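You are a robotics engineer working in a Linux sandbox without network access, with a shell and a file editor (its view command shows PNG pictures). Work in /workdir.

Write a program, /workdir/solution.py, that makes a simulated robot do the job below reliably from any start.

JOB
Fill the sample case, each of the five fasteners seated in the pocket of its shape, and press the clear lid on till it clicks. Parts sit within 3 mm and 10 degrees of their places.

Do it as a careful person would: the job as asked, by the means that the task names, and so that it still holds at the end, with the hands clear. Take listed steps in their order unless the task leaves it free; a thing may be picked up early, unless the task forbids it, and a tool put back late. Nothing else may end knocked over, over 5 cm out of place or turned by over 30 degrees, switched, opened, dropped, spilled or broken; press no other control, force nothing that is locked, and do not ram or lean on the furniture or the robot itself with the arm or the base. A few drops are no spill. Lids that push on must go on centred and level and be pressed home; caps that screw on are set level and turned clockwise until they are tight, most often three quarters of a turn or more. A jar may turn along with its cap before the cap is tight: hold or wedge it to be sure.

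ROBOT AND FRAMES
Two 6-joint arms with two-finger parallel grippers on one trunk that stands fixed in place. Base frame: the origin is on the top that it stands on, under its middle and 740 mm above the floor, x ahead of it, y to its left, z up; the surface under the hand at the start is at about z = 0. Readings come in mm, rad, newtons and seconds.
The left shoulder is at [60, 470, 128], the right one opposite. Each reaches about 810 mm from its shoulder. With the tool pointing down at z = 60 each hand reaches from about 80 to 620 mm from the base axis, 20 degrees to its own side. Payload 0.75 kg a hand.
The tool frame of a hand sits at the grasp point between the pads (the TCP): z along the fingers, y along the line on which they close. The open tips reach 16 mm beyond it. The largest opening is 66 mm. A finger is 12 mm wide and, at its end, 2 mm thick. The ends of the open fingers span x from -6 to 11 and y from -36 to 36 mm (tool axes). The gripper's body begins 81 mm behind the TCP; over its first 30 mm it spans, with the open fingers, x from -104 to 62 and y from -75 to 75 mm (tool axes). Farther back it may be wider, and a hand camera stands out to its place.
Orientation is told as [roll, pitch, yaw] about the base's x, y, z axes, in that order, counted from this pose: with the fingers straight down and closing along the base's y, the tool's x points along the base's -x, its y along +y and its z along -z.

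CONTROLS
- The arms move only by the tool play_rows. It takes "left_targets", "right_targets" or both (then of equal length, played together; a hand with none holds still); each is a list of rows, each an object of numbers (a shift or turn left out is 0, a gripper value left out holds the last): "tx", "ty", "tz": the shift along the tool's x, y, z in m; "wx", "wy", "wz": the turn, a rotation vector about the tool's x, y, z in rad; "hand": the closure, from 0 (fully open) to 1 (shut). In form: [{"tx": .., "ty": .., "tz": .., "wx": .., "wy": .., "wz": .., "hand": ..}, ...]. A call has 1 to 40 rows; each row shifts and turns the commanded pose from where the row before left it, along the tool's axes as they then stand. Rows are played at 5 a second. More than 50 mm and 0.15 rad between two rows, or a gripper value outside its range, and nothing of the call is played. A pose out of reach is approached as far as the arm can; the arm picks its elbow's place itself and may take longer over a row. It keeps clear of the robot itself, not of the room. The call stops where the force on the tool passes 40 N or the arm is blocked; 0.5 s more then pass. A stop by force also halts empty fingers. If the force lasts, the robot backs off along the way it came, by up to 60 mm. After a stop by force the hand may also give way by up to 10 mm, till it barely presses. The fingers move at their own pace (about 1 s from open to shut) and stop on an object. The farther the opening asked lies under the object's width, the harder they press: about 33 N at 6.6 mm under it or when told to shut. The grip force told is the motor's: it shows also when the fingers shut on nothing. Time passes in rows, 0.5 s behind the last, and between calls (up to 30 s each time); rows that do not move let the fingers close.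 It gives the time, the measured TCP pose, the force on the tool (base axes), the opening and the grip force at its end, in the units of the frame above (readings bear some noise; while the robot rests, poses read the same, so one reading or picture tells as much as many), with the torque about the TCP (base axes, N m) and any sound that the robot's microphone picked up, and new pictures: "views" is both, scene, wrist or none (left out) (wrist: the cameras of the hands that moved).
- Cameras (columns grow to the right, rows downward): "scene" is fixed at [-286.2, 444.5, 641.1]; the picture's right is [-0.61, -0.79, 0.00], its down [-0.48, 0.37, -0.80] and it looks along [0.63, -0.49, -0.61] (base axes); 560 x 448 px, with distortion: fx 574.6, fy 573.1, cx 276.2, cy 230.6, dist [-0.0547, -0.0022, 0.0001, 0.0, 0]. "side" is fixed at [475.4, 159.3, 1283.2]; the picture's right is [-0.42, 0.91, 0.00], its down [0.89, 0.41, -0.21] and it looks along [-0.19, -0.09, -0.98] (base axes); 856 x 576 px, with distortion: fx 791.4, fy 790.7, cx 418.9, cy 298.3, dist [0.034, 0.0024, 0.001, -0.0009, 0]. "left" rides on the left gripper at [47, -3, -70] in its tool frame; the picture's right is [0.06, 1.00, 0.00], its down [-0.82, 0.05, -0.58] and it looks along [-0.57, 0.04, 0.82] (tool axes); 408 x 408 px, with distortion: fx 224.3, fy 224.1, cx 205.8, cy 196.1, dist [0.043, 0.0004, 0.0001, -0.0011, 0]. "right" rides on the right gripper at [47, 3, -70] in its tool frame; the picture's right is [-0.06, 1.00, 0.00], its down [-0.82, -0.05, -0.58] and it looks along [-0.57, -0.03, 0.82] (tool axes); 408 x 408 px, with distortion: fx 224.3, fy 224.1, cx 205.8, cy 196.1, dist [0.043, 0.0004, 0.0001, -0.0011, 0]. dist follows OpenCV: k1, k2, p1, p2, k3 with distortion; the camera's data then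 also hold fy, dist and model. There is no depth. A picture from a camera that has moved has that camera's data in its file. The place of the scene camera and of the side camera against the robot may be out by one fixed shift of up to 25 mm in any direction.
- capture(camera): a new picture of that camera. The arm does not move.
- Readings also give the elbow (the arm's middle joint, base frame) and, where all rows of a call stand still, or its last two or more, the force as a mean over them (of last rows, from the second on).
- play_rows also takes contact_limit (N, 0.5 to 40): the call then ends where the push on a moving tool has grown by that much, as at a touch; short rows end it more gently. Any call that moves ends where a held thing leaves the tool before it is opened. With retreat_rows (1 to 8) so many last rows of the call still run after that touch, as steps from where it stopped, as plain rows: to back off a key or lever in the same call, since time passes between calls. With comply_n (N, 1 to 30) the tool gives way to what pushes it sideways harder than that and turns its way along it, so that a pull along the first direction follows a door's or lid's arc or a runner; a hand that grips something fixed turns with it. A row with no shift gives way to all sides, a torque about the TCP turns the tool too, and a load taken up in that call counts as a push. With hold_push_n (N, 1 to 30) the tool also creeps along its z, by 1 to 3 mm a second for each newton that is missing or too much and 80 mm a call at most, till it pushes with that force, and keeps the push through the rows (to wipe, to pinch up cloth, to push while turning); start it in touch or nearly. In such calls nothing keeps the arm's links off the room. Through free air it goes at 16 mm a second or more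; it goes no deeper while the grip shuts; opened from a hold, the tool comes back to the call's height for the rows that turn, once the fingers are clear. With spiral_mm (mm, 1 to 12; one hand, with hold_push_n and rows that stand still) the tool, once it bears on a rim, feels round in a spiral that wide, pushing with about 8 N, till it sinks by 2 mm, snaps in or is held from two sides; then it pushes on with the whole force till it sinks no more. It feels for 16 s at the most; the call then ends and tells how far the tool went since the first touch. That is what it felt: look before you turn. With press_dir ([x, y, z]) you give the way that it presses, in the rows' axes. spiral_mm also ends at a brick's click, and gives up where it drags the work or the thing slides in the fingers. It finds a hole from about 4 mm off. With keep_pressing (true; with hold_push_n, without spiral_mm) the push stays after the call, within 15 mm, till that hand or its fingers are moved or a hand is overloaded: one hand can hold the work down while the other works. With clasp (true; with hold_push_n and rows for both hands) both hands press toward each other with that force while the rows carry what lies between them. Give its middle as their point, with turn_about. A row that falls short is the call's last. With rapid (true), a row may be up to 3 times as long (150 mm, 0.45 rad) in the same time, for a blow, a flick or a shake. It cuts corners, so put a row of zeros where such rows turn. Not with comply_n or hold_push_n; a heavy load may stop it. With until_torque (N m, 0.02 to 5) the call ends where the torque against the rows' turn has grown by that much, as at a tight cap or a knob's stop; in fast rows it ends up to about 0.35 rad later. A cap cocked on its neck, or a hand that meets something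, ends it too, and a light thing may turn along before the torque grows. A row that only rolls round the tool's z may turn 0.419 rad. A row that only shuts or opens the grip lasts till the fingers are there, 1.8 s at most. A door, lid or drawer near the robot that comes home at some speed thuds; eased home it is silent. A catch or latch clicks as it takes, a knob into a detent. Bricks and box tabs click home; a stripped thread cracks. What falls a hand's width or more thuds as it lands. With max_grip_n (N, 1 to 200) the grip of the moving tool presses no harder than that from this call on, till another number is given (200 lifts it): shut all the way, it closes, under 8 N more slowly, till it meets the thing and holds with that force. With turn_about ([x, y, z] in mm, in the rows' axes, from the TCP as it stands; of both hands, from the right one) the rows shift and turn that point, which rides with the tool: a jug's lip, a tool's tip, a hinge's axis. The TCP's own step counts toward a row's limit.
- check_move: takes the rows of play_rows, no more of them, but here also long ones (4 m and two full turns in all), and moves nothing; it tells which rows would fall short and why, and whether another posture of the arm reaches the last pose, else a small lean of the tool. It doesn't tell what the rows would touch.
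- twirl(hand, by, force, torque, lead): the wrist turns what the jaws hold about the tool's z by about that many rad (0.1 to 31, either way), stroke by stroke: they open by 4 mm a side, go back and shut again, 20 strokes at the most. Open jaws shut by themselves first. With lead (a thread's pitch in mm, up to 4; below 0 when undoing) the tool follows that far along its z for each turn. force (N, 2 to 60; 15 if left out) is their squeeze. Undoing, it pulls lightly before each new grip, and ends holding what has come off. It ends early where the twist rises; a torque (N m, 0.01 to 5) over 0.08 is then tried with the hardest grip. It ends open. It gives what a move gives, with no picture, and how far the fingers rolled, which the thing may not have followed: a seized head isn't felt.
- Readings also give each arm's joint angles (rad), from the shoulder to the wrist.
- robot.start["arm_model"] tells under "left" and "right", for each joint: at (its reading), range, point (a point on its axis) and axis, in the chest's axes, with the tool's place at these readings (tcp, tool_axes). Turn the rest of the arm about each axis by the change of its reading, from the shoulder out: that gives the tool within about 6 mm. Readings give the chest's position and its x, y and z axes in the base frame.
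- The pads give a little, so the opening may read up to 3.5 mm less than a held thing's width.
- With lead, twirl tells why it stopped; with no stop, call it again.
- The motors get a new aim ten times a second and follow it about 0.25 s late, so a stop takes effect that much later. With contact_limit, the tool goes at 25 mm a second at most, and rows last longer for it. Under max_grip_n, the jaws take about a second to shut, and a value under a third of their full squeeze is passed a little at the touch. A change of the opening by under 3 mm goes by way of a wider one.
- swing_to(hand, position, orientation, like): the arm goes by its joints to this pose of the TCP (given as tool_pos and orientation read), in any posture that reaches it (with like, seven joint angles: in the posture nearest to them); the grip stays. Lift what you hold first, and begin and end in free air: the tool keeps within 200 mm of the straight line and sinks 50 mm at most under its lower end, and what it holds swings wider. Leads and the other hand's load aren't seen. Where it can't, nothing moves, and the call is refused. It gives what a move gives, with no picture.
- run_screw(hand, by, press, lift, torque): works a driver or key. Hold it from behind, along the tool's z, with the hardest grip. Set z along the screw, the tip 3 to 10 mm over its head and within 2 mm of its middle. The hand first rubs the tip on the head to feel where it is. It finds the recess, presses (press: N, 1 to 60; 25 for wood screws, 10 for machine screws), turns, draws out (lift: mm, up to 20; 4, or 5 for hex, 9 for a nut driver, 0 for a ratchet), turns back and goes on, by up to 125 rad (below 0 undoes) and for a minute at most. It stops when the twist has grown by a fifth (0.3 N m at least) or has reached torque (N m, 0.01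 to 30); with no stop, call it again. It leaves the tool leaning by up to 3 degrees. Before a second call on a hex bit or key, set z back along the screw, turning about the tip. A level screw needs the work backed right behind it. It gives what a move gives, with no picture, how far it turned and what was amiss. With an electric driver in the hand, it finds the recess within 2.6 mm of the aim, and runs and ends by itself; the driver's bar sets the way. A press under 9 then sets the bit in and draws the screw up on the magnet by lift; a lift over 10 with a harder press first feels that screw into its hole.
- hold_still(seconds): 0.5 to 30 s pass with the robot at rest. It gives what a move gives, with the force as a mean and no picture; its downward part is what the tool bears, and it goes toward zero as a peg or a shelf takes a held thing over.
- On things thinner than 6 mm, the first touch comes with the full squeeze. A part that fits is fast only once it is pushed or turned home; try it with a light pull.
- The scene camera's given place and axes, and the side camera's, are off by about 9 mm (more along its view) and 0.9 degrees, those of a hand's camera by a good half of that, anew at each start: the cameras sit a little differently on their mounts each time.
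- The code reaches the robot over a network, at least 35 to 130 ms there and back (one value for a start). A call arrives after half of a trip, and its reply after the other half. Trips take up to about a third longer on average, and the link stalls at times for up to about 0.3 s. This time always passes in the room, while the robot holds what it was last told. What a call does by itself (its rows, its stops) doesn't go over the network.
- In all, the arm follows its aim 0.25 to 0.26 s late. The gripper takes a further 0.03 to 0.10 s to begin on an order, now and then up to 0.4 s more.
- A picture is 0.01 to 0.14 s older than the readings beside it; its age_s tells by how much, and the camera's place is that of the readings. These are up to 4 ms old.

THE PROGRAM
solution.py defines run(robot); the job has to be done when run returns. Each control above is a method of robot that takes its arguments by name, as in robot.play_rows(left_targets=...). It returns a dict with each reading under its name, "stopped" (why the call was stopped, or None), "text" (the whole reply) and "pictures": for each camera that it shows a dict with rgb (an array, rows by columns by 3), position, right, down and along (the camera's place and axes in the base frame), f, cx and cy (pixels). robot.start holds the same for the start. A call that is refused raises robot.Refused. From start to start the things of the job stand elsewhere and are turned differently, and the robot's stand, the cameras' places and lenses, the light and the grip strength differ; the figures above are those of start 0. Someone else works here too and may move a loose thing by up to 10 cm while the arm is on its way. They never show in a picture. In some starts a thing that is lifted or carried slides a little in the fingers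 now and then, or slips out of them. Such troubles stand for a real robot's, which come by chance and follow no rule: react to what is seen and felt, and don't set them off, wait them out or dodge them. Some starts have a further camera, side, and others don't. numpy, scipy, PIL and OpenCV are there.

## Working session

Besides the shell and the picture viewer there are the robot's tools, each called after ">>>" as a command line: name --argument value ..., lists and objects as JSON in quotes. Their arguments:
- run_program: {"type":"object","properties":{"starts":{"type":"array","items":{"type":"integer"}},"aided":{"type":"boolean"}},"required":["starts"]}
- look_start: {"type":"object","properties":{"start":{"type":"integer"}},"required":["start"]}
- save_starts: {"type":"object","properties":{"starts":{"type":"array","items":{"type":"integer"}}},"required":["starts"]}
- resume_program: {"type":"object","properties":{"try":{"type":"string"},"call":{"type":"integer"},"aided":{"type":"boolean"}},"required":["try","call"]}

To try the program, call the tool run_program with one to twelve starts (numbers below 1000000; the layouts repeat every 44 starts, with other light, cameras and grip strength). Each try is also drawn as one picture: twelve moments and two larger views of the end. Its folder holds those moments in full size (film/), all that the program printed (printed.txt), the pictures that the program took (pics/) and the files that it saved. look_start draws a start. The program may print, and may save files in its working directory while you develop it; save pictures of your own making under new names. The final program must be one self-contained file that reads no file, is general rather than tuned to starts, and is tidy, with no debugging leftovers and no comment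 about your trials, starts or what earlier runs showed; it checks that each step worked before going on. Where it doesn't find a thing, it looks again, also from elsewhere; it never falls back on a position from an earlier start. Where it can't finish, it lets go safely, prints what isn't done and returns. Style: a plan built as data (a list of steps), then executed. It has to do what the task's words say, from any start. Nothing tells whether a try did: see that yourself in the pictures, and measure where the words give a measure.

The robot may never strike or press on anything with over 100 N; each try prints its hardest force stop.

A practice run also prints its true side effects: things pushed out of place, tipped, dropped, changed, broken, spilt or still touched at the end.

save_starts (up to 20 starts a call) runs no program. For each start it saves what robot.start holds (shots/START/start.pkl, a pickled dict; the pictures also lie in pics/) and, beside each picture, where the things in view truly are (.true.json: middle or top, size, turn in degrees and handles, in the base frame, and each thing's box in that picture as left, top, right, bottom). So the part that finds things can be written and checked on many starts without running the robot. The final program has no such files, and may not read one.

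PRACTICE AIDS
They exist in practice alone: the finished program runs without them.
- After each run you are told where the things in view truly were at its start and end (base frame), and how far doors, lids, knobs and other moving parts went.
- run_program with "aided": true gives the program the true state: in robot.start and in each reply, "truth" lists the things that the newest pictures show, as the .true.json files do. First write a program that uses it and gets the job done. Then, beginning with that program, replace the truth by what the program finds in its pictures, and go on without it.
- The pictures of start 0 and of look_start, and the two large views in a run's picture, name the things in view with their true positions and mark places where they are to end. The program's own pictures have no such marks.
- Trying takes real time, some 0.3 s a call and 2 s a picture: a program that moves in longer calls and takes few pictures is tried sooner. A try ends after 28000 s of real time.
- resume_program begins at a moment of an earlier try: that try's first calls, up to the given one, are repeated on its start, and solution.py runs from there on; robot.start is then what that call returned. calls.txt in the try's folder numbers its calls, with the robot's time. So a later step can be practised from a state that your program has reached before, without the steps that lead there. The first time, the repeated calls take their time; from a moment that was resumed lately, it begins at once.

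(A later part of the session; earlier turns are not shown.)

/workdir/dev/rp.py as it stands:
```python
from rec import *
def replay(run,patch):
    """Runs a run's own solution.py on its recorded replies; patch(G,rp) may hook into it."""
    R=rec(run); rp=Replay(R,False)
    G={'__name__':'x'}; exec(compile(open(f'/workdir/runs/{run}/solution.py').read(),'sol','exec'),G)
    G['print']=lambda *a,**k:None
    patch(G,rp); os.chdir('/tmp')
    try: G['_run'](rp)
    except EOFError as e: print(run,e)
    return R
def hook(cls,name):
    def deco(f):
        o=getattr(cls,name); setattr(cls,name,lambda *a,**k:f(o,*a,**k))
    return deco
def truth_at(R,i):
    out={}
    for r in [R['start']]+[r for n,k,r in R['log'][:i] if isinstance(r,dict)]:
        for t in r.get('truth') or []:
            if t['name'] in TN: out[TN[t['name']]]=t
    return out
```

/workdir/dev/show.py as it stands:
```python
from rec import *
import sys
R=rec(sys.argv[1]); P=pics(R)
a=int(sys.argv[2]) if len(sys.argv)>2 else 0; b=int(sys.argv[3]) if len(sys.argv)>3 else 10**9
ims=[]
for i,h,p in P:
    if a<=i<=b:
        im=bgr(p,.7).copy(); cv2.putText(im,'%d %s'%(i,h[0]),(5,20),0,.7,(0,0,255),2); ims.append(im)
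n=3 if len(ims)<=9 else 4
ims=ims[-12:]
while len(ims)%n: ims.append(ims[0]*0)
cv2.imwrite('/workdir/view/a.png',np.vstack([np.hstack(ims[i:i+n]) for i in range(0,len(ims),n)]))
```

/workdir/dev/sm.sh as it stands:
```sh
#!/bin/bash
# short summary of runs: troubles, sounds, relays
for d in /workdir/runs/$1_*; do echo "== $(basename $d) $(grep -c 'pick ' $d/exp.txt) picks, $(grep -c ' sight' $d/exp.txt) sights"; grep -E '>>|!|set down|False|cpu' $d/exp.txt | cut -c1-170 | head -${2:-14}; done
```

```bash
cd /workdir; cat src/j_room.py src/l_bench.py
```

```text
# ---------------------------------------------------------------- room for the arms

# The gripper behind its fingers: the rail, the stalk behind it, the camera and the wrist.
BODY = np.r_[box_points((-36, 30), (-75, 75), (-111, -81)), box_points((-104, -36), (-26, 26), (-140, -81)),
             box_points((30, 62), (-20, 20), (-90, -60)), box_points((-45, 45), (-45, 45), (-142, -111))]
ELBOW_ROOM = 122.0
TALL = 125.0


def finger_points(opening):
    return np.array([(x, side * (opening / 2 + y), TIP_Z - back)
                     for back in (0, 10, 22, 38, 60) for side in (-1, 1)
                     for x in (-1.1 - 0.37 * back, 8.7 + 0.2 * back) for y in (0.1 * back, 2.2 + 0.43 * back)])


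class Room:
    """What stands about, as upright prisms, and how hard a pose is for an arm among them."""

    def __init__(self, world):
        self.world = world
        self.tall = []
        self.fixed = [(disc(48, 12), 95.0), (disc(24, 12), 2000.0)]
        for chain in world.chains.values():
            self.fixed += [(disc(98, 12) + chain.shoulder[:2], 14.0), (disc(60, 12) + chain.shoulder[:2], 175.0)]

    def prisms(self, without=()):
        out = self.fixed + [(outline, TALL) for outline in self.tall]
        for name, T in self.world.poses.items():
            for points in SOLIDS[name] if name not in without else ():
                out.append((footprint(apply(T, points)), apply(T, points)[:, 2].max()))
        return out

    @staticmethod
    def gap(points, prisms):
        return min(np.maximum(outside(outline, points), points[:, 2] - top).min() for outline, top in prisms)

    def clearance(self, tool, opening, prisms, load=None):
        """The least gap between the hand, with the points of its load, and the prisms."""
        body = apply(tool, BODY)
        points = np.r_[body, apply(tool, finger_points(opening))]
        if load is not None:
            points = np.r_[points, apply(tool, load)]
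        return min(self.gap(points, prisms), body[:, 2].min() - 12)

    @staticmethod
    def strain(arm, joints, spare=0.12):
        """What a posture costs; no end of it near a joint's limit or where a wall beside the robot might be met."""
        if joints is None:
            return np.inf
        chain = arm.chain
        margins = np.minimum(joints - chain.limits[:, 0], chain.limits[:, 1] - joints)
        frames = chain.frames(joints)
        tool = frames[-1] @ chain.tool
        stretch = np.linalg.norm(apply(tool, chain.wrist_in_tool) - chain.shoulder)
        upper_arm = apply(frames[1], chain.shoulder + [(-20, -45, 300), (-20, 45, 300)])
        outward = np.abs(np.r_[upper_arm, apply(tool, BODY)][:, 1]).max() - abs(chain.shoulder[1])
        if margins.min() < spare or joints[4] < 2.5 * spare or stretch > 604 - 60 * spare or outward > ELBOW_ROOM + 6 - 50 * spare:
            return np.inf
        return (max(stretch - 510, 0) / 45) ** 2 + (max(0.4 - margins.min(), 0) / 0.3) ** 2 + (max(0.8 - joints[4], 0) / 0.4) ** 2

    def cost(self, arm, tool, opening, prisms, ample=12.0):
        strain = self.strain(arm, arm.solve(tool))
        if strain == np.inf:
            return strain
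        gap = self.clearance(tool, opening, prisms)
        return np.inf if gap < 0.2 * ample else strain + (2.5 * max(1 - gap / ample, 0)) ** 2

    def route(self, arm, goal):
        """A path of joints to a pose: up, across above what is in the way, and down. None where there is none."""
        prisms = self.prisms([arm.load])
        load = None if arm.load is None else apply(arm.load_pose, HULLS[arm.load])
        start, opening = arm.tool, max(arm.opening, FULL_OPENING * (load is None))
        lows = [lowest(T, finger_points(opening) if load is None else load) for T in (start, goal)]
        for height in (68, 100, 150, 210):
            above = [shift(z=max(height - low, 0)) @ T for low, T in zip(lows, (start, goal))]
            up, down = arm.line(start, above[0]), arm.line(above[1], goal)
            if up is None or down is None:
                continue
            for corners in self.ways_across(arm, up[-1], down[0]):
                across = self.kept_up(arm, corners, min(T[2, 3] for T in above))
                gaps = [self.clearance(arm.world.true_tool(arm.hand, q), opening, prisms, load) for q in across]
                if min(gaps) >= min(18.0, gaps[0] - 2, gaps[-1] - 2) and all(self.strain(arm, q, 0.02) < np.inf for q in across[1:]):
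                    return np.r_[up, across[1:-1], down]
        return None

    @staticmethod
    def ways_across(arm, start, end):
        """The direct way, and ways round by an easy posture."""
        yield [start, end]
        for waist in ((start[0] + end[0]) / 2, 0.7):
            yield [start, np.array([waist, 0.1, 1.55, 0.0, 1.5, (start[5] + end[5]) / 2]), end]

    @staticmethod
    def kept_up(arm, corners, height):
        """A fine path through corners, raised where the tool would sink under a height."""
        path = [corners[0]]
        for a, b in zip(corners, corners[1:]):
            for q in np.linspace(a, b, 2 + int((np.abs(b - a) / (0.06, 0.08, 0.1, 0.2, 0.2, 0.25)).max()))[1:]:
                tool = arm.world.true_tool(arm.hand, q)
                raised = arm.solve(shift(z=max(height - tool[2, 3], 0)) @ tool)
                path.append(q if raised is None or np.abs(raised - q).max() > 1 else raised)


# ---------------------------------------------------------------- keeping track of the things

THINGS = ("case", "lid", *PARTS)
PERIODS = {"case": 2 * np.pi, "lid": np.pi, **{name: part.period for name, part in PARTS.items()}}
LEAST_SHARE = {"case": 0.5, "lid": 0.5, **dict.fromkeys(PARTS, 0.65)}
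LOOK_FROM = {"case": 270.0, "lid": 260.0, **dict.fromkeys(PARTS, 190.0)}
# What each thing may come to lie on, within which outline, and how high.
SHELVES = {"lid": [("case", PLATE, CASE_TOP - 3), ("case", PLATE * (2.0, 2.6), CASE_TOP / 2)],
           **dict.fromkeys(PARTS, [("lid", LID, LID_TOP), ("case", BLOCK, CASE_TOP - 3)])}
SLANT = 14 * DEG
SIGHT = np.array([-np.sin(SLANT), 0.0, np.cos(SLANT)])
SURVEY = [(260, 330), (260, 30), (420, 180), (130, 230), (430, 420), (380, -120), (140, -120), (180, 460), (300, -330)]


def levelled(T, z):
    return flat(T[0, 3], T[1, 3], yaw_of(T), z)


def apart(A, B):
    return np.linalg.norm(A[:2, 3] - B[:2, 3])


def moved(A, B):
    return apart(A, B) > 25 or twist_between(A, B) > 15 * DEG


class Bench:
    """The arms and the things on the table, as the hands' cameras tell of them."""

    def __init__(self, robot):
        self.world = World({hand: Chain(robot.start, hand) for hand in HANDS}, (*THINGS, "guess"))
        self.poses = self.world.poses
        self.room = Room(self.world)
        self.arms = [Arm(robot, hand, self.world) for hand in HANDS]
        self.seated = {}
        self.wide_shots, self.tuned, self.area = [], set(), None

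    # ------------------------------------------------------------ getting about

    def make_way(self, arm):
        """Parks the other arm on its own side."""
        for other in self.arms:
            if other is not arm:
                self.park(other)

    def park(self, arm):
        side = np.sign(arm.chain.shoulder[1])
        if arm.tool[1, 3] * side < 340 or arm.tool[2, 3] < 170:
            self.travel(arm, pose(DOWN, arm.chain.shoulder + (310, -50 * side, 110)))

    def travel(self, arm, goal, pace=42.0):
        path = self.room.route(arm, goal)
        if path is None:
            raise Trouble("no free way for the arm")
        arm.follow(path, pace, None if arm.load else FULL_OPENING)

    def viewpoints(self, arm, target, distance, prisms):
        """Tool poses whose camera looks at a point, each with its cost."""
        heading = np.arctan2(*(target - arm.chain.shoulder)[1::-1])
        for yaw in np.arange(-150, 181, 30) * DEG:
            for lean in np.array([-15, 0, 15, 30]) * DEG:
                rot = (turn(z=heading + yaw) @ pose(DOWN) @ turn(y=-lean))[:3, :3]
                tool = pose(rot, target - rot @ (inv(arm.mount)[:3, 3] + distance * SIGHT))
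                cost = self.room.cost(arm, tool, FULL_OPENING, prisms, 35.0)
                if cost < np.inf:
                    sight = target - np.linspace(60, distance, 8)[:, None] * (rot @ SIGHT)
                    cost += 5 * (self.room.gap(sight, prisms) < 12) + ((SLANT + lean) / (32 * DEG)) ** 2
                    yield cost + 0.3 * np.abs(arm.solve(tool) - arm.joints).max(), tool

    def look_at(self, xy, distance, arms=None, unlike=None):
        """Takes a picture of a place; with unlike, with the hand turned otherwise than in that pose."""
        target, prisms = np.r_[xy, 10.0], self.room.prisms()
        options = [(cost + (arm is not self.arms[0]), arm, tool) for arm in arms or self.arms
                   for cost, tool in self.viewpoints(arm, target, distance, prisms)
                   if unlike is None or np.linalg.norm(to_vector(inv(unlike) @ tool)[3:]) > 75 * DEG]
        for _, arm, tool in sorted(options, key=lambda option: option[0])[:12]:
            path = self.room.route(arm, tool)
            if path is not None:
                self.make_way(arm)
                if arm.allows(path, FULL_OPENING):
                    arm.follow(path, 42.0, None if arm.load else FULL_OPENING)
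                    return arm, arm.look()
        return None, None

    # ------------------------------------------------------------ reading pictures

    def spot(self, name, shot, around, toppled):
        shelves = [(footprint(apply(self.poses[under], at_height(outline, 0.0))), height)
                   for under, outline, height in SHELVES.get(name, ()) if under in self.poses]
        return spot(name, shot, around, shelves, toppled)

    def fit(self, name, shot, guess, cov, start=None):
        """Fits a thing's pose in the camera's frame."""
        start = guess if start is None else start
        image = balanced(shot, flat(*(shot.pose @ start)[:2, 3]))
        if name == "case":
            chroma = np.ptp(cv2.GaussianBlur(image, (0, 0), 1.0), axis=2)
            covered = cv2.dilate((chroma > 0.16).astype(np.uint8), np.ones((7, 7)))
            filling = [filling_matcher(part, place, image) for part, place in self.seated.items() if part in PARTS]
            return fit_case(shot, guess, cov, start, [part for part in POCKETS if part not in self.seated], covered, filling)
        match = lid_matcher(shot) if name == "lid" else part_matcher(PARTS[name], image)
        return fit_pose([(shot, match)], guess, cov, (8, 5, 3, 2), start)

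    def expect(self, name, arm, shot):
        return self.world.expect(name, arm.hand, shot.joints, arm.mount)

    def learn(self, expected, fit):
        self.world.learn(expected, fit)
        for name, place in self.seated.items():
            self.poses[name] = self.poses["case"] @ place

    def track(self, name, arm, shot, start=None):
        """Refines the pose of a thing that shows where it is expected."""
        expected = self.expect(name, arm, shot)
        fit = self.fit(name, shot, *expected[:2], start)
        if fit.share >= LEAST_SHARE[name] and fit.good >= 15:
            self.learn(expected, fit)
            return True
        return False

    def observe(self, name, arm, shot, within=np.inf):
        """Finds a thing in a picture, within some way of its last place, and takes in its pose."""
        fits, last = [], self.poses[name]
        for _, T in self.spot(name, shot, last, True):
            if apart(T, last) < within:
                self.world.put("guess", aligned(T, last, PERIODS[name]), 6.0, 8.0)
                fit = self.fit(name, shot, *self.expect("guess", arm, shot)[:2])
                standing = stands(self.poses.pop("guess"))
                fits.append((fit.share * min(fit.good, 30) * (1.0 if standing else 0.9), fit, standing))
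        _, fit, standing = max(fits, key=lambda item: item[0], default=(0, None, False))
        if fit is None or fit.share < LEAST_SHARE[name]:
            return False
        guess, cov, _ = self.expect(name, arm, shot)
        off = to_vector(inv(guess) @ fit.T)
        if standing != stands(last) or twist_between(guess, fit.T) > 12 * DEG or off @ np.linalg.solve(cov + fit.cov, off) > 30:
            self.world.put(name, levelled(shot.pose @ fit.T, 0.0) if standing else shot.pose @ fit.T)
        return self.track(name, arm, shot, fit.T)

    def see_neighbours(self, name, arm, shot):
        """Takes note of loose things near this one that have been moved."""
        for other in [other for other in self.poses if other != name and other not in self.seated]:
            if apart(self.poses[other], self.poses[name]) < (160 if other in PARTS and name in PARTS else 260):
                self.observe(other, arm, shot, 130.0)

    # ------------------------------------------------------------ searching

    def sweep(self, names, places):
        """Takes wide pictures of one stretch of the table after another; gives what each shows of these things."""
        for xy in places:
            arm, shot = self.look_at(xy, 380.0)
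            if shot is not None:
                self.wide_shots.append((arm, shot))
                yield {name: distinct(self.spot(name, shot, flat(*xy), False), 0.0, 60.0, np.inf)[:2] for name in names}

    def survey(self):
        best = {}
        for count, sightings in enumerate(self.sweep(THINGS, SURVEY), 1):
            for name, found in sightings.items():
                if found and found[0][0] < best.get(name, np.inf):
                    best[name] = found[0][0]
                    self.world.put(name, found[0][1], 30.0, 40.0)
            if count >= 2 and len(best) == len(THINGS):
                break
        if "case" not in best:
            raise Trouble("the case is nowhere to be seen")
        self.tune(self.arms[0])
        for name in THINGS[1:]:
            with suppress(Trouble):
                self.find(name)
        corners = np.concatenate([apply(T, HULLS[name]) for name, T in self.poses.items()])
        self.area = footprint(corners)

    def map_tall_things(self):
        for arm, shot in self.wide_shots:
            shot.pose = self.world.true_tool(arm.hand, shot.joints) @ inv(arm.mount)
        self.room.tall = tall_things([shot for _, shot in self.wide_shots])

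    def look_for(self, name, arms=None, unlike=None):
        arm, shot = self.look_at(self.poses[name][:2, 3], LOOK_FROM[name], arms, unlike)
        return (arm, shot) if shot is not None and self.observe(name, arm, shot) else None

    def find(self, name, arms=None):
        """Sees a thing from near by, where it was last or anywhere else; gives the arm that saw it and its picture."""
        seen = name in self.poses and self.look_for(name, arms)
        if seen:
            return seen
        last = self.poses.get(name)
        for sightings in self.sweep([name], SURVEY if last is None else [last[:2, 3], *SURVEY]):
            for _, T in sightings[name]:
                self.world.put(name, T, 30.0, 40.0)
                seen = self.look_for(name)
                if seen:
                    return seen
                if last is not None:
                    self.world.put(name, last, 30.0, 40.0)
        raise Trouble(f"the {name} is nowhere to be seen")

    def tune(self, arm):
        """Learns what an arm's readings are out by from the case, seen from different sides."""
        for unlike in (False, True):
            if not self.look_for("case", [arm], arm.tool if unlike else None):
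                self.find("case")
        self.tuned.add(arm)
        self.map_tall_things()
```

```bash
cd /workdir; bash dev/sm.sh 029 20; cat dev/log.py; cat dev/t51.py
```

```text
== 029_start10 6 picks, 24 sights
348   ! ['heard: snap'] [254.65 156.41 61.04] [ 2.20 -1.30 19.30]
355 >> The case is filled and its lid has clicked home.
355 cpu 26
== 029_start11 14 picks, 28 sights
84   set down buckle (316,-57,0,60°)
361 >> press the lid on: the lid has shifted in the hand
377   set down lid (277,226,0,60°)
395   ! ['stopped in row 8 (left hand): the held thing left the tool; the commanded pose is now the measured one'] [229.54 242.06 121.56] [-3.40  4.30  0.50]
395 >> press the lid on: stopped in row 8 (left hand): the held thing left the tool; the commanded pose is now the measured one
423   ! ['stopped in row 9 (left hand): the held thing left the tool; the commanded pose is now the measured one'] [210.63 240.82 123.86] [-2.30  2.50  0.30]
423 >> press the lid on: stopped in row 9 (left hand): the held thing left the tool; the commanded pose is now the measured one
454 >> press the lid on: the lid has shifted in the hand
472   set down lid (273,223,0,60°)
492 >> press the lid on: the lid has shifted in the hand
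509   set down lid (274,222,0,60°)
526   ! ['stopped in row 8 (left hand): the held thing left the tool; the commanded pose is now the measured one'] [228.19 233.84 121.46] [-3.60  4.80 -1.00]
526 >> press the lid on: stopped in row 8 (left hand): the held thing left the tool; the commanded pose is now the measured one
558 >> press the lid on: the lid has shifted in the hand
571   set down lid (276,225,0,60°)
588   ! ['stopped in row 8 (left hand): the held thing left the tool; the commanded pose is now the measured one'] [222.48 235.28 123.15] [-3.00  3.90  0.00]
588 >> press the lid on: stopped in row 8 (left hand): the held thing left the tool; the commanded pose is now the measured one
600 >> Not done: press the lid on
600 cpu 93
== 029_start13 7 picks, 25 sights
298 >> press the lid on: the lid has shifted in the hand
311   set down lid (212,30,0,30°)
367   ! ['heard: snap'] [208.28 198.27 63.81] [-2.50  4.30 24.90]
373 >> The case is filled and its lid has clicked home.
373 cpu 34
== 029_start14 8 picks, 34 sights
91   set down buckle (275,27,0,90°)
348 >> seat the cube: the cube doesn't go in
366   set down cube (279,29,0,90°)
517   ! ['heard: snap'] [256.13 165.49 62.78] [-3.40  3.40 22.70]
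524 >> The case is filled and its lid has clicked home.
524 cpu 47
== 029_start18 40 picks, 390 sights
47 >> seat the buckle: the buckle isn't where it was
154 >> seat the buckle: the buckle doesn't go in
168   set down buckle (270,198,0,-180°)
271 >> seat the buckle: the buckle doesn't go in
287   set down buckle (189,157,0,0°)
389 >> seat the buckle: the buckle doesn't go in
402   set down buckle (188,161,0,-0°)
495 >> seat the buckle: the buckle doesn't go in
510   set down buckle (188,163,0,60°)
620 >> seat the buckle: the buckle doesn't go in
635   set down buckle (188,160,0,60°)
762 >> seat the buckle: the buckle doesn't go in
778   set down buckle (190,160,0,61°)
893 >> seat the buckle: the buckle doesn't go in
908   set down buckle (187,161,0,61°)
1013 >> seat the wheel: the wheel doesn't go in
1026   set down wheel (110,160,0,180°)
1121 >> seat the wheel: the wheel doesn't go in
1135   set down wheel (108,156,0,-179°)
1231 >> seat the wheel: the wheel doesn't go in
== 029_start24 7 picks, 24 sights
222 >> seat the cube: the cube isn't where it was
377   ! ['heard: snap'] [193.60 158.93 62.48] [-2.90  7.40 23.90]
384 >> The case is filled and its lid has clicked home.
384 cpu 31
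== 029_start30 9 picks, 34 sights
38 >> seat the buckle: the buckle isn't where it was
111 >> seat the wheel: the fingers missed the wheel
241 >> seat the wheel: the wheel doesn't go in
259   set down wheel (274,32,0,-30°)
543   ! ['heard: snap'] [180.28 -50.54 63.36] [-1.50  7.70 17.30]
553 >> The case is filled and its lid has clicked home.
553 cpu 40
== 029_start9 16 picks, 164 sights
133 >> seat the buckle: the buckle doesn't go in
148   set down buckle (244,338,0,0°)
251 >> seat the buckle: the buckle doesn't go in
265   set down buckle (205,375,0,120°)
365 >> seat the buckle: the buckle doesn't go in
379   set down buckle (206,376,0,120°)
492 >> seat the buckle: the buckle doesn't go in
505   set down buckle (207,376,0,120°)
607 >> seat the buckle: the buckle doesn't go in
621   set down buckle (208,375,0,120°)
713 >> seat the buckle: the buckle doesn't go in
726   set down buckle (207,375,0,120°)
816 >> seat the buckle: the buckle doesn't go in
829   set down buckle (206,375,0,120°)
917 >> seat the buckle: the buckle doesn't go in
931   set down buckle (208,374,0,120°)
1027 >> seat the wheel: the wheel doesn't go in
1042   set down wheel (89,136,0,180°)
1144 >> seat the wheel: the wheel doesn't go in
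1160   set down wheel (87,138,0,-180°)
_run=run
def run(robot):
    import builtins
    R=Rec(robot); out=open('exp.txt','w'); t0=time.process_time()
    def P(*a): builtins.print(len(R.log),*a,file=out,flush=True)
    np.set_printoptions(precision=2,suppress=True,linewidth=170,formatter={'float':lambda v:'%5.2f'%v})
    def vec(v): return np.r_[v[:3],v[3:]/DEG]
    def xy(T): return '(%.0f,%.0f,%.0f,%.0f°%s)'%(T[0,3],T[1,3],T[2,3],yaw_of(T)/DEG,'' if stands(T) else ' TILT %.0f'%(tilt_of(T)/DEG))
    fits=[]; cur={}; saved=[]
    def wrap_(cls,name):
        def deco(f):
            o=getattr(cls,name); saved.append((cls,name,o)); setattr(cls,name,lambda *a,**k:f(o,*a,**k))
        return deco
    @wrap_(Bench,'fit')
    def _(o,J,name,*a,**k):
        f=o(J,name,*a,**k)
        if f.share>.4: R.notes.append(dict(i=len(R.log),name=name,T=f.T,share=f.share,guess=a[1],cov=a[2],pose=a[0].pose,hidden=np.packbits(a[0].hidden),seated=dict(J.seated),loads=[(x.load,x.mount@x.load_pose) for x in J.arms if x.load]))
        fits.append('%s %.2f/%d'%(name[:4],f.share,f.good)); return f
    @wrap_(Job,'sight')
    def _(o,J,arm):
        fits.clear(); pl=cur.get('p'); b=vec(J.offset(arm,pl)) if pl is not None else ''; lp=arm.load_pose
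        try: o(J,arm)
        finally: P('    sight',b,vec(J.offset(arm,pl)) if pl is not None and arm.load and 'case' in J.poses else 'slid %s'%vec(to_vector(inv(lp)@arm.load_pose)),'F%.0f'%arm.force[2],*fits[:6])
    @wrap_(Job,'enter')
    def _(o,J,arm,place):
        cur['p']=place
        try: o(J,arm,place)
        finally: cur.clear()
    @wrap_(Job,'pick')
    def _(o,J,name,hold):
        fits.clear(); P('  pick',name,hold.arm.hand,xy(J.poses[name]),'lean %.0f'%(tilt_of(hold.tool@pose(DOWN))/DEG),'r %.0f'%hold.arm.radius(J.poses[name]),'t=%.0f'%R.last['time'])
        try: o(J,name,hold)
        finally: P('    opening %.1f'%hold.arm.opening,vec(to_vector(hold.tool@hold.arm.load_pose)) if hold.arm.load else '',*fits[-6:])
    @wrap_(Job,'see_seat')
    def _(o,J,name,*a):
        pl=J.seated[name]; r=o(J,name,*a); f=lastfit[0]; P('    seat',name,r,'%.2f/%d'%(f.share,f.good),vec(to_vector(inv(pl)@J.seated[name]))[[0,1,5]] if r else ''); return r
    lastfit=[None]; ofp=fit_pose
    def fp(*a,**k): lastfit[0]=ofp(*a,**k); return lastfit[0]
    globals()['fit_pose']=fp
    @wrap_(Arm,'feel_round')
    def _(o,arm,pt,r):
        z=arm.tool[2,3]; F=arm.force[2]; o(arm,pt,r); P('    feel %.1f F %.0f -> %.0f dz %.1f'%(r,F,arm.force[2],arm.tool[2,3]-z))
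    @wrap_(Job,'set_down')
    def _(o,J,arm):
        n=arm.load; o(J,arm); P('  set down',n,xy(J.poses[n]))
    @wrap_(Bench,'find')
    def _(o,J,name,*a):
        fits.clear(); n=len(R.log); b=xy(J.poses[name]) if name in J.poses else None
        try: return o(J,name,*a)
        finally: P('  find',name,b,xy(J.poses[name]) if name in J.poses else None,'calls',len(R.log)-n,*fits[-5:])
    @wrap_(Arm,'read')
    def _(o,arm,reply):
        o(arm,reply); x=[l for l in reply.get('text','').split('\n') if l.startswith(('heard','stopped'))]
        if x and reply is not R.start: P('  !',x,arm.tool[:3,3],arm.force)
    def pr(*a): P('>>',*a); builtins.print(*a)
    globals()['print']=pr
    try: _run(R)
    finally:
        P('cpu %.0f'%(time.process_time()-t0)); R.save()
        for c,n,o in saved: setattr(c,n,o)
        globals()['fit_pose']=ofp
from rp import *
import sys
run=sys.argv[1]; a,b=int(sys.argv[2]),int(sys.argv[3]); h=sys.argv[4] if len(sys.argv)>4 else 'left'
R=rec(run); C=Chain(R['start'],h)
for i in range(a,b+1):
    n,k,r=R['log'][i-1]
    if n!='play_rows': continue
    T=tool_reading(r,h); t=[ (TN[t['name']],np.round(t['centre'],1).tolist(),round(t['yaw'],1)) for t in r.get('truth') or [] if TN.get(t['name']) in ('case',sys.argv[5])]
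    print(i,len(k.get(h+'_targets',[])),'%.1f'%r['time'],np.round(T[:3,3],1),np.round(C.inverse(T),3),'F',r[h+'_ft_force'],'op',r[h+'_opening'],t, [p.get('age_s') for p in (r.get('pictures') or {}).values()])
```

```bash
cd /workdir; sed -n 1,45p runs/029_start18/exp.txt | cut -c1-200; cd dev; python t51.py ../runs/029_start18 50 110 left buckle | cut -c1-220
```

```text
18   find case (212,277,0,-162°) (140,261,-0,-164°) calls 9 case 0.30/83 case 0.28/70 case 0.95/265 case 0.60/156 case 0.96/267
24   find lid (472,18,0,52°) (482,31,-0,51°) calls 3 lid 0.03/11 lid 0.09/24 lid 0.06/14 lid 0.10/20 lid 0.84/310
27   find buckle (298,-6,0,30°) (304,2,0,29°) calls 3 buck 1.00/105 buck 1.00/105
30   find wheel (429,247,0,-68°) (425,257,0,-65°) calls 3 whee 1.00/92 whee 1.00/92
33   find two-hole (209,44,0,90°) (212,51,-0,96°) calls 3 two- 1.00/83 two- 1.00/83
36   find cube (317,220,0,0°) (323,233,-0,-2°) calls 3 cube 0.71/46 cube 0.69/46 cube 0.67/44 cube 0.74/51 cube 1.00/65
39   find ball (319,131,0,0°) (324,141,-0,-7°) calls 3 ball 0.81/42 ball 0.79/41 ball 0.76/41 ball 0.77/41 ball 1.00/51
42   find buckle (302,2,0,29°) (303,2,0,29°) calls 3 buck 1.00/111 buck 1.00/111
43   pick buckle left (302,3,0,29°) lean 0 r 526 t=50
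47     opening 48.8  buck 1.00/140 buck 1.00/139 buck 0.00/0
47 >> seat the buckle: the buckle isn't where it was
51   find buckle (302,3,0,29°) (365,35,0,22°) calls 3 buck 1.00/95 buck 1.00/95
52   pick buckle left (364,35,0,22°) lean 10 r 531 t=59
63     opening 48.8 [-0.36  2.96 -0.32  0.09 -0.07  0.04] buck 1.00/129 buck 1.00/129 buck 0.94/177 buck 0.99/146
66     sight  slid [ 0.24  0.07  0.07  0.13 -0.52  0.13] F-2 buck 0.99/143 case 0.95/112
68     sight [-0.96  2.25 26.74  0.32  0.17  0.08] [-0.96  1.98 26.53  0.43 -0.17 -0.06] F3 buck 0.99/145 case 0.94/68
71     sight [-0.44  0.67 10.00  0.38  0.10 -0.08] [-0.51  0.55  9.99  0.38 -0.08 -0.17] F3 buck 1.00/145 case 0.95/63
86     feel 1.6 F 12 -> 10 dz -0.3
87     feel 2.2 F 10 -> 11 dz 0.1
88     feel 2.8 F 11 -> 15 dz -0.2
89     sight [-0.57  0.10  5.25 -0.19  0.57  0.12] [-0.77 -0.13  5.44 -0.12  0.68  0.11] F15 buck 0.99/145 case 0.98/40
91     sight [-0.97  0.07 19.26 -0.25 -0.36 -0.37] [-1.03  0.32 19.74 -0.24 -0.50 -0.36] F-5 buck 0.99/144 case 0.93/64
96     sight [ 0.86 -0.38 10.57  0.35  0.31  0.11] [ 0.86 -0.58 10.55  0.29  0.41  0.08] F4 buck 1.00/146 case 0.98/45
118     feel 1.6 F 10 -> 10 dz -0.1
119     feel 2.2 F 10 -> 10 dz -0.0
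120     feel 2.8 F 10 -> 7 dz -0.2
124     sight [-0.66  0.54  5.70  0.69  0.12  0.81] [-0.85  0.45  5.86  0.69  0.09  0.90] F7 buck 0.99/145 case 0.97/38
126     sight [ 1.57  0.28 21.57 -0.30 -0.31 -0.43] [ 1.55  0.41 21.56 -0.15 -0.47 -0.41] F-6 buck 0.99/145 case 0.97/70
132     sight [-0.45  0.98  9.91  0.32  0.15  0.15] [-0.27  0.82  9.80  0.25  0.18  0.09] F3 buck 1.00/145 case 0.95/60
151     feel 1.6 F 11 -> 12 dz -0.0
152     feel 2.2 F 12 -> 14 dz -0.0
153     feel 2.8 F 14 -> 12 dz -0.2
154     sight [-0.91  1.25  5.55  0.65  0.17 -0.21] [-1.01  0.58  5.71  0.63  0.32 -0.07] F13 buck 0.99/145 case 0.95/36
154 >> seat the buckle: the buckle doesn't go in
168   set down buckle (270,198,0,-180°)
171   find buckle (270,198,0,-180°) (271,199,0,-180°) calls 3 buck 1.00/113 buck 1.00/113
172   pick buckle left (272,199,0,-180°) lean 0 r 344 t=190
183     opening 30.7 [-0.14 -0.27 -0.32 -0.05 -0.30 -0.37] buck 1.00/145 buck 1.00/145 buck 0.99/193 buck 0.97/191
186     sight  slid [-0.07  0.00  0.01  0.07  0.34  0.13] F-1 buck 1.00/199 case 0.95/113
188     sight [ 1.04 -1.81 25.74 -0.16 -0.22 -0.30] [ 0.95 -1.26 25.07 -0.16 -0.25 -0.35] F2 buck 1.00/198 case 0.84/112
194     sight [-1.45 -0.01  9.42 -0.17  0.16  0.31] [-1.23  0.18  9.31  0.00  0.09  0.40] F3 buck 1.00/198 case 0.79/103
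211     feel 1.6 F 15 -> 12 dz -0.0
212     feel 2.2 F 12 -> 10 dz 0.1
213     feel 2.8 F 10 -> 14 dz -0.2
214     sight [ 0.39 -0.09  6.16 -0.75  0.02  1.19] [ 0.71  0.81  6.11 -0.76  0.01  1.42] F12 buck 1.00/199 case 0.88/100
50 5 58.6 [316.6  25.6 114.3] [0.95 0.5  1.25 0.26 1.29 1.88] F [6.0, -11.0, 1.4] op 65.9 [('case', [139.0, 262.0, 11.0], -164.0), ('buckle', [367.0, 36.0, 7.0], -158.0)] []
51 1 59.3 [315.9  25.7 113.7] [0.95 0.5  1.26 0.26 1.29 1.88] F [7.4, -10.4, 0.6] op 65.9 [('case', [139.0, 262.0, 11.0], -164.0), ('buckle', [367.0, 36.0, 7.0], -158.0)] [0.025]
53 8 62.5 [363.   35.7  87.3] [0.94 0.52 1.32 0.06 1.11 2.87] F [-0.9, 2.4, 0.9] op 65.9 [('case', [139.0, 262.0, 11.0], -164.0), ('buckle', [367.0, 36.0, 7.0], -158.0)] []
54 1 63.2 [363.2  36.1  87.1] [0.94 0.52 1.31 0.05 1.11 2.87] F [-2.9, 3.5, -0.7] op 65.9 [('case', [139.0, 262.0, 11.0], -164.0), ('buckle', [367.0, 36.0, 7.0], -158.0)] [0.043]
55 4 64.7 [363.2  37.9  37.2] [0.94 0.57 1.4  0.06 0.98 2.87] F [1.2, -1.6, 3.0] op 65.9 [('case', [139.0, 262.0, 11.0], -164.0), ('buckle', [367.0, 36.0, 7.0], -158.0)] []
56 1 65.4 [363.3  38.   36.9] [0.94 0.57 1.4  0.06 0.98 2.87] F [0.5, -1.2, 3.2] op 65.9 [('case', [139.0, 262.0, 11.0], -164.0), ('buckle', [367.0, 36.0, 7.0], -158.0)] [0.022]
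57 2 66.4 [364.7  35.8  25.8] [0.94 0.6  1.39 0.06 0.97 2.87] F [-5.4, 7.1, 1.2] op 65.9 [('case', [139.0, 262.0, 11.0], -164.0), ('buckle', [367.0, 36.0, 7.0], -158.0)] []
58 3 67.6 [365.4  35.1  21.9] [0.94 0.61 1.39 0.06 0.96 2.87] F [-5.2, 7.2, 1.4] op 65.9 [('case', [139.0, 262.0, 11.0], -164.0), ('buckle', [367.0, 36.0, 7.0], -158.0)] []
59 2 68.6 [366.4  33.8  20.5] [0.94 0.61 1.38 0.06 0.95 2.87] F [-2.4, 4.2, 2.6] op 65.9 [('case', [139.0, 262.0, 11.0], -164.0), ('buckle', [367.0, 36.0, 7.0], -158.0)] []
60 1 69.3 [366.1  34.   19. ] [0.94 0.61 1.38 0.06 0.95 2.87] F [-4.6, 5.9, 1.6] op 65.9 [('case', [139.0, 262.0, 11.0], -164.0), ('buckle', [367.0, 36.0, 7.0], -158.0)] []
61 2 71.0 [366.9  34.1  18.5] [0.94 0.62 1.38 0.07 0.95 2.87] F [-4.7, 5.9, 0.6] op 48.8 [('case', [139.0, 262.0, 11.0], -164.0), ('buckle', [369.0, 36.0, 7.0], -157.0)] []
62 1 71.9 [367.   34.   18.5] [0.94 0.62 1.38 0.07 0.95 2.87] F [-4.3, 5.7, 1.3] op 48.8 [('case', [139.0, 262.0, 11.0], -164.0), ('buckle', [369.0, 36.0, 7.0], -157.0)] []
63 1 72.7 [367.1  34.   18.5] [0.94 0.62 1.38 0.07 0.95 2.87] F [-4.5, 5.7, 0.3] op 48.8 [('case', [139.0, 262.0, 11.0], -164.0), ('buckle', [369.0, 36.0, 7.0], -157.0)] [0.038]
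65 27 78.9 [206.5 248.3  98. ] [ 1.01 -0.1   2.15 -0.04  1.25 -0.27] F [4.6, -5.7, -0.8] op 48.8 [('case', [139.0, 262.0, 11.0], -164.0), ('buckle', [208.0, 252.0, 88.0], 16.0)] []
66 1 79.7 [206.  248.5  97.9] [ 1.01 -0.1   2.15 -0.04  1.25 -0.27] F [3.6, -5.0, -1.5] op 48.8 [('case', [139.0, 262.0, 11.0], -164.0), ('buckle', [208.0, 252.0, 88.0], 16.0)] [0.022]
67 4 81.2 [206.1 247.6  58.2] [ 1.02 -0.03  2.22 -0.05  1.1  -0.26] F [0.8, -1.2, 3.6] op 48.8 [('case', [139.0, 262.0, 11.0], -164.0), ('buckle', [208.0, 252.0, 48.0], 15.0)] []
68 1 81.9 [206.  247.8  57.7] [ 1.02 -0.03  2.22 -0.05  1.1  -0.26] F [-0.2, -0.5, 3.3] op 48.8 [('case', [139.0, 262.0, 11.0], -164.0), ('buckle', [208.0, 252.0, 48.0], 15.0)] [0.042]
69 2 83.0 [204.7 249.4  47.2] [ 1.03 -0.01  2.24 -0.06  1.06 -0.24] F [1.1, -0.6, 3.8] op 48.8 [('case', [139.0, 262.0, 11.0], -164.0), ('buckle', [207.0, 253.0, 37.0], 16.0)] []
70 3 84.2 [205.  248.9  41.2] [ 1.03  0.    2.25 -0.06  1.04 -0.24] F [0.3, -1.2, 3.2] op 48.8 [('case', [139.0, 262.0, 11.0], -164.0), ('buckle', [207.0, 253.0, 31.0], 16.0)] []
71 1 85.0 [204.9 249.   41. ] [ 1.03  0.01  2.25 -0.06  1.04 -0.24] F [0.4, -1.5, 3.2] op 48.8 [('case', [139.0, 262.0, 11.0], -164.0), ('buckle', [207.0, 253.0, 31.0], 16.0)] [0.042]
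72 1 85.8 [203.5 249.4  39.8] [ 1.03  0.01  2.25 -0.06  1.04 -0.24] F [0.5, -0.1, 1.7] op 48.8 [('case', [139.0, 262.0, 11.0], -164.0), ('buckle', [206.0, 253.0, 30.0], 16.0)] []
73 1 86.6 [203.1 249.9  40. ] [ 1.03  0.01  2.25 -0.06  1.04 -0.24] F [-0.9, 1.1, 2.2] op 48.8 [('case', [139.0, 262.0, 11.0], -164.0), ('buckle', [205.0, 254.0, 30.0], 16.0)] []
74 1 87.4 [203.7 249.8  39.8] [ 1.03  0.01  2.25 -0.06  1.04 -0.23] F [-0.1, 1.1, 1.1] op 48.8 [('case', [139.0, 262.0, 11.0], -164.0), ('buckle', [206.0, 254.0, 30.0], 16.0)] []
75 1 88.1 [203.7 249.9  39.8] [ 1.03  0.01  2.25 -0.06  1.04 -0.23] F [-0.7, 1.8, 1.3] op 48.8 [('case', [139.0, 262.0, 11.0], -164.0), ('buckle', [206.0, 254.0, 30.0], 16.0)] []
76 1 88.9 [204.6 248.6  39.6] [ 1.03  0.01  2.25 -0.06  1.04 -0.24] F [2.5, -2.8, 1.2] op 48.8 [('case', [139.0, 262.0, 11.0], -164.0), ('buckle', [207.0, 253.0, 30.0], 15.0)] []
77 1 89.6 [204.  249.4  39.6] [ 1.03  0.01  2.25 -0.06  1.04 -0.24] F [-0.3, 0.6, 0.1] op 48.8 [('case', [139.0, 262.0, 11.0], -164.0), ('buckle', [207.0, 253.0, 30.0], 15.0)] []
78 1 90.4 [204.  249.5  39.5] [ 1.03  0.01  2.25 -0.06  1.04 -0.24] F [0.1, 0.3, 2.3] op 48.8 [('case', [139.0, 262.0, 11.0], -164.0), ('buckle', [206.0, 254.0, 30.0], 15.0)] []
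79 1 91.2 [204.3 249.4  38.8] [ 1.03  0.01  2.25 -0.06  1.03 -0.24] F [0.3, -0.1, 2.9] op 48.8 [('case', [139.0, 262.0, 11.0], -164.0), ('buckle', [206.0, 254.0, 29.0], 15.0)] []
80 1 91.9 [204.3 249.3  38.3] [ 1.03  0.01  2.25 -0.07  1.04 -0.24] F [0.8, -1.2, 2.9] op 48.8 [('case', [139.0, 262.0, 11.0], -164.0), ('buckle', [207.0, 253.0, 28.0], 15.0)] []
81 1 92.7 [204.3 248.7  37. ] [ 1.03  0.02  2.25 -0.06  1.03 -0.24] F [0.5, -0.4, 2.7] op 48.8 [('case', [139.0, 262.0, 11.0], -164.0), ('buckle', [207.0, 253.0, 27.0], 15.0)] []
82 1 93.5 [204.4 248.9  36.7] [ 1.03  0.02  2.25 -0.06  1.03 -0.24] F [2.4, -3.6, 6.6] op 48.8 [('case', [139.0, 262.0, 11.0], -164.0), ('buckle', [207.0, 253.0, 27.0], 15.0)] []
83 1 94.2 [204.4 248.9  36.7] [ 1.03  0.02  2.25 -0.06  1.03 -0.24] F [1.9, -3.0, 5.7] op 48.8 [('case', [139.0, 262.0, 11.0], -164.0), ('buckle', [207.0, 253.0, 27.0], 15.0)] []
84 1 95.0 [204.4 249.   36.7] [ 1.03  0.02  2.25 -0.06  1.03 -0.24] F [1.6, -2.0, 7.7] op 48.8 [('case', [139.0, 262.0, 11.0], -164.0), ('buckle', [207.0, 253.0, 27.0], 15.0)] []
85 1 95.7 [204.4 249.   36.6] [ 1.03  0.02  2.25 -0.06  1.03 -0.24] F [-0.1, -1.8, 11.7] op 48.8 [('case', [139.0, 262.0, 11.0], -164.0), ('buckle', [207.0, 253.0, 27.0], 15.0)] []
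86 10 98.4 [204.6 248.9  36.3] [ 1.04  0.02  2.25 -0.07  1.02 -0.23] F [0.4, -2.4, 10.0] op 48.8 [('case', [139.0, 262.0, 11.0], -164.0), ('buckle', [207.0, 253.0, 27.0], 15.0)] []
87 10 101.0 [204.6 249.   36.4] [ 1.04  0.02  2.25 -0.07  1.03 -0.23] F [-0.8, -2.9, 10.7] op 48.8 [('case', [139.0, 262.0, 11.0], -164.0), ('buckle', [207.0, 253.0, 27.0], 15.0)] []
88 10 103.5 [204.6 249.2  36.2] [ 1.04  0.02  2.25 -0.07  1.03 -0.22] F [-2.0, 0.7, 14.8] op 48.8 [('case', [139.0, 262.0, 11.0], -164.0), ('buckle', [207.0, 253.0, 26.0], 16.0)] []
89 1 104.3 [204.6 249.2  36.2] [ 1.04  0.02  2.25 -0.07  1.03 -0.22] F [-1.7, 1.2, 15.3] op 48.8 [('case', [139.0, 262.0, 11.0], -164.0), ('buckle', [207.0, 253.0, 26.0], 16.0)] [0.018]
90 2 105.3 [205.3 249.1  50. ] [ 1.03 -0.01  2.23 -0.06  1.08 -0.25] F [-0.1, 0.0, -5.1] op 48.8 [('case', [139.0, 262.0, 11.0], -164.0), ('buckle', [207.0, 253.0, 40.0], 15.0)] []
91 1 106.1 [205.5 249.1  50.6] [ 1.03 -0.01  2.23 -0.06  1.09 -0.26] F [0.8, 0.1, -5.2] op 48.8 [('case', [139.0, 262.0, 11.0], -164.0), ('buckle', [208.0, 253.0, 41.0], 15.0)] [0.02]
92 1 107.0 [203.9 249.3  46.4] [ 1.04 -0.01  2.24 -0.07  1.06 -0.23] F [0.7, -2.1, 2.1] op 48.8 [('case', [139.0, 262.0, 11.0], -164.0), ('buckle', [207.0, 253.0, 37.0], 16.0)] []
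93 3 108.1 [203.4 249.   44.5] [ 1.04 -0.01  2.25 -0.07  1.05 -0.23] F [0.5, -2.3, 2.4] op 48.8 [('case', [139.0, 262.0, 11.0], -164.0), ('buckle', [206.0, 253.0, 35.0], 16.0)] []
94 2 109.1 [203.3 249.5  43.8] [ 1.04 -0.01  2.25 -0.07  1.05 -0.23] F [0.2, -0.8, 3.2] op 48.8 [('case', [139.0, 262.0, 11.0], -164.0), ('buckle', [206.0, 253.0, 34.0], 16.0)] []
95 1 109.8 [203.1 249.4  41.5] [ 1.04  0.    2.25 -0.07  1.04 -0.23] F [-0.2, -1.3, 2.4] op 48.8 [('case', [139.0, 262.0, 11.0], -164.0), ('buckle', [206.0, 254.0, 32.0], 16.0)] []
96 1 110.6 [203.  249.5  41.3] [ 1.04  0.    2.25 -0.07  1.04 -0.22] F [1.3, -0.9, 3.8] op 48.8 [('case', [139.0, 262.0, 11.0], -164.0), ('buckle', [205.0, 254.0, 31.0], 16.0)] [0.032]
97 1 111.5 [202.9 250.   40.4] [ 1.04  0.    2.25 -0.07  1.04 -0.23] F [-0.3, -0.2, 2.2] op 48.8 [('case', [139.0, 262.0, 11.0], -164.0), ('buckle', [205.0, 254.0, 31.0], 16.0)] []
98 1 112.5 [204.  249.8  40.3] [ 1.04  0.    2.25 -0.07  1.03 -0.23] F [-0.7, 0.3, 3.6] op 48.8 [('case', [139.0, 262.0, 11.0], -164.0), ('buckle', [207.0, 254.0, 30.0], 16.0)] []
99 1 113.2 [203.9 249.7  40.2] [ 1.04  0.    2.25 -0.07  1.03 -0.22] F [-0.2, 0.7, 2.9] op 48.8 [('case', [139.0, 262.0, 11.0], -164.0), ('buckle', [207.0, 254.0, 30.0], 16.0)] []
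100 1 114.0 [203.8 249.8  40.2] [ 1.04  0.    2.25 -0.07  1.03 -0.22] F [-0.4, -0.4, 2.3] op 48.8 [('case', [139.0, 262.0, 11.0], -164.0), ('buckle', [206.0, 254.0, 30.0], 16.0)] []
101 1 114.7 [204.1 249.1  39.8] [ 1.04  0.    2.26 -0.07  1.03 -0.23] F [2.4, -1.6, 2.9] op 48.8 [('case', [139.0, 262.0, 11.0], -164.0), ('buckle', [206.0, 253.0, 30.0], 16.0)] []
102 1 115.5 [204.3 248.2  39.7] [ 1.04  0.    2.26 -0.07  1.02 -0.23] F [-0.6, -0.1, 1.5] op 48.8 [('case', [139.0, 262.0, 11.0], -164.0), ('buckle', [207.0, 252.0, 30.0], 16.0)] []
103 1 116.4 [203.7 248.7  39.8] [ 1.04  0.    2.25 -0.07  1.03 -0.23] F [-0.1, -1.2, 1.3] op 48.8 [('case', [139.0, 262.0, 11.0], -164.0), ('buckle', [206.0, 253.0, 30.0], 16.0)] []
104 1 117.2 [203.5 249.1  39.3] [ 1.04  0.    2.26 -0.07  1.03 -0.23] F [0.2, -1.4, 3.1] op 48.8 [('case', [139.0, 262.0, 11.0], -164.0), ('buckle', [206.0, 253.0, 29.0], 16.0)] []
105 1 117.9 [204.2 249.8  38.4] [ 1.03  0.01  2.26 -0.07  1.03 -0.23] F [-0.6, -0.1, 3.9] op 48.8 [('case', [139.0, 262.0, 11.0], -164.0), ('buckle', [207.0, 254.0, 29.0], 16.0)] []
106 1 118.7 [204.1 249.9  38.2] [ 1.03  0.01  2.26 -0.07  1.02 -0.23] F [-0.9, 0.9, 2.4] op 48.8 [('case', [139.0, 262.0, 11.0], -164.0), ('buckle', [207.0, 254.0, 28.0], 16.0)] []
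107 1 119.5 [204.1 249.9  38.1] [ 1.03  0.01  2.26 -0.07  1.02 -0.23] F [-0.2, 0.6, 2.2] op 48.8 [('case', [139.0, 262.0, 11.0], -164.0), ('buckle', [207.0, 254.0, 28.0], 16.0)] []
108 1 120.2 [204.1 250.   38.1] [ 1.03  0.01  2.26 -0.07  1.03 -0.23] F [-0.7, 0.9, 2.6] op 48.8 [('case', [139.0, 262.0, 11.0], -164.0), ('buckle', [207.0, 254.0, 28.0], 16.0)] []
109 1 121.0 [204.  250.3  37.6] [ 1.03  0.01  2.26 -0.07  1.03 -0.23] F [-0.4, 3.1, 1.6] op 48.8 [('case', [139.0, 262.0, 11.0], -164.0), ('buckle', [206.0, 254.0, 28.0], 16.0)] []
110 1 121.7 [203.9 249.4  37.3] [ 1.03  0.01  2.26 -0.07  1.02 -0.23] F [-0.2, 0.3, 2.5] op 48.8 [('case', [139.0, 262.0, 11.0], -164.0), ('buckle', [206.0, 253.0, 27.0], 16.0)] []
```

```bash
cd /workdir; cat src/d_case.py; cd dev; python show.py ../runs/029_start18 66 89
```

```text
# ---------------------------------------------------------------- the sample case (origin: middle of its underside)

PLATE_TOP, POCKET_FLOOR, BAND_TOP, EDGE_TOP, CASE_TOP = 8.55, 15.0, 15.95, 19.85, 21.4
PLATE = oblong(99.4, 58.2, 2.0)
BLOCK = oblong(92.8, 51.85, 2.0)
POCKETS = {
    "buckle": ((-62.0, 26.0), oblong(25.5, 16.45, 3.6)),
    "cube": ((62.0, 26.0), oblong(9.95, 9.95, 2.1)),
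    "two-hole": ((-62.0, -26.0), stadium(18.4, 10.45)),
    "ball": ((0.0, -26.0), disc(10.1)),
    "wheel": ((62.0, -26.0), wedge(17.5, 15.15, 6.95, 3.4, 2.0)),
}
PRINT_MIDDLE, PRINT_HALF = (3.0, 26.0), (27.0, 16.0)


def sighted(eye, xy, z, level):
    """Where the lines from the eye through points at a height meet another level."""
    return eye[:2] + (xy - eye[:2]) * (level - eye[2]) / (z - eye[2])


def edge_set(xy, along, z, bright, keep):
    """Points of an edge, its directions there and vectors to its brighter side."""
    return [v[keep] for v in (at_height(xy, z), at_height(along, 0.0), np.broadcast_to(bright, (len(xy), 3)))]


def pocket_edges(eye, names):
    """The edges of empty pockets that show from the eye."""
    for name in names:
        outline = POCKETS[name][1] + POCKETS[name][0]
        xy, along = along_outline(outline, 2.0)
        inward = at_height(along[:, ::-1] * (-1, 1), 0.0)
        wall_shows = ((eye[:2] - xy) * inward[:, :2]).sum(1) > 0
        yield edge_set(xy, along, BAND_TOP, inward, wall_shows & (outside(outline, sighted(eye, xy, BAND_TOP, EDGE_TOP)) < -0.3))
        yield edge_set(xy, along, EDGE_TOP, inward, ~wall_shows & (outside(outline, sighted(eye, xy, EDGE_TOP, BAND_TOP)) < -0.3))


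def border_edges(eye):
    """The edges of the block and of the plate under it that show from the eye."""
    xy, along = along_outline(BLOCK, 4.0, 5.0)
    out = at_height(along[:, ::-1] * (1, -1), 0.0)
    facing = ((eye[:2] - xy) * out[:, :2]).sum(1) / (eye[2] - BAND_TOP)
    yield edge_set(xy, along, EDGE_TOP, out, (facing < 0) & (outside(PLATE, sighted(eye, xy, EDGE_TOP, PLATE_TOP)) > 1.0))
    yield edge_set(xy, along, BAND_TOP, (0, 0, -1), facing > 0.3)
    yield edge_set(xy, along, PLATE_TOP, (0, 0, 1), facing > 0.3)
    xy, along = along_outline(PLATE, 4.0, 5.0)
    out = at_height(along[:, ::-1] * (1, -1), 0.0)
    facing = ((eye[:2] - xy) * out[:, :2]).sum(1) > 0
    yield edge_set(xy, along, PLATE_TOP, out, ~facing & (outside(BLOCK, sighted(eye, xy, PLATE_TOP, EDGE_TOP)) > 1.0))


def edge_matcher(edges, covered, least, span):
    """Matches the edges that show from an eye; covered marks pixels where other things are in the way."""

    def match(shot, T, reach):
        points, directions, bright = (np.concatenate(v) for v in zip(*edges(inv(T)[:3, 3])))
        pixels, normals = image_normals(shot, T, points, directions, bright)
        seen = shot.shows(pixels + reach * normals, 2) & shot.shows(pixels - reach * normals, 2) & (sample(covered, pixels) == 0)
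        points, pixels, normals = points[seen], pixels[seen], normals[seen]
        offset, ok = find_steps(shot.grey, pixels, normals, reach, least, span)
        return points, normals, pixels + offset[:, None] * normals, ok

    return match


def brightness(shot, around):
    """From -1 for things as dark as the case to +1 for the table around a pose and for the fasteners."""
    value = shot.rgb.max(2)
    view, known = shot.top_view(value, around, (170, 130), 8.0)
    level = np.percentile(view[known], 80) if known.sum() > 20 else np.median(value)
    return np.tanh((np.log(value + 1) - np.log(0.62 * level + 1)) / 0.15).astype(np.float32)


def search_case(shot, around, half, yaws, step=2.0):
    """The pose on the table near a given one that looks most like the case, and its score up to 1."""
    x, y = np.meshgrid(np.arange(-112, 112.1, step), np.arange(-72, 72.1, step))
    xy = np.stack([x, y], -1)
    pattern = np.where(outside(BLOCK, xy) < 0, -1.0, np.where(outside(PLATE, xy) > 3, 1.0, 0.0))
    pattern[(np.abs(xy - PRINT_MIDDLE) < PRINT_HALF).all(-1)] = 0
    for middle, outline in POCKETS.values():
        pattern[outside(outline + middle, xy) < 0] = 3.0
    pattern = pattern.astype(np.float32)
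    image, best = brightness(shot, around), (-np.inf, None)
    half = np.ceil(np.divide(half, step)) * step
    for yaw in yaws:
        frame = around @ turn(z=yaw)
        view, known = shot.top_view(image, frame @ shift(z=EDGE_TOP), half + (112, 72), step)
        score = cv2.matchTemplate(view * known, pattern, cv2.TM_CCORR) / np.abs(pattern).sum()
        row, column = np.unravel_index(score.argmax(), score.shape)
        if score.max() > best[0]:
            best = score.max(), frame @ shift(column * step - half[0], row * step - half[1])
    return best[1], best[0]


def fit_case(shot, guess, cov, start, pockets, covered, filling):
    """Fits the case's pose in the camera's frame: from the start, and as led by its pockets and their filling alone."""
    inner = [(shot, match) for match in filling]
    if pockets:
        inner.append((shot, edge_matcher(lambda eye: pocket_edges(eye, pockets), covered, 3.5, 1)))
    whole = inner + [(shot, edge_matcher(border_edges, covered, 2.0, 3))]
    led = fit_pose(inner, guess, cov, (8, 6, 4), start)
    return max((fit_pose(whole, guess, cov, (5, 3, 2), T) for T in (start, led.T)), key=lambda fit: fit.good)
```

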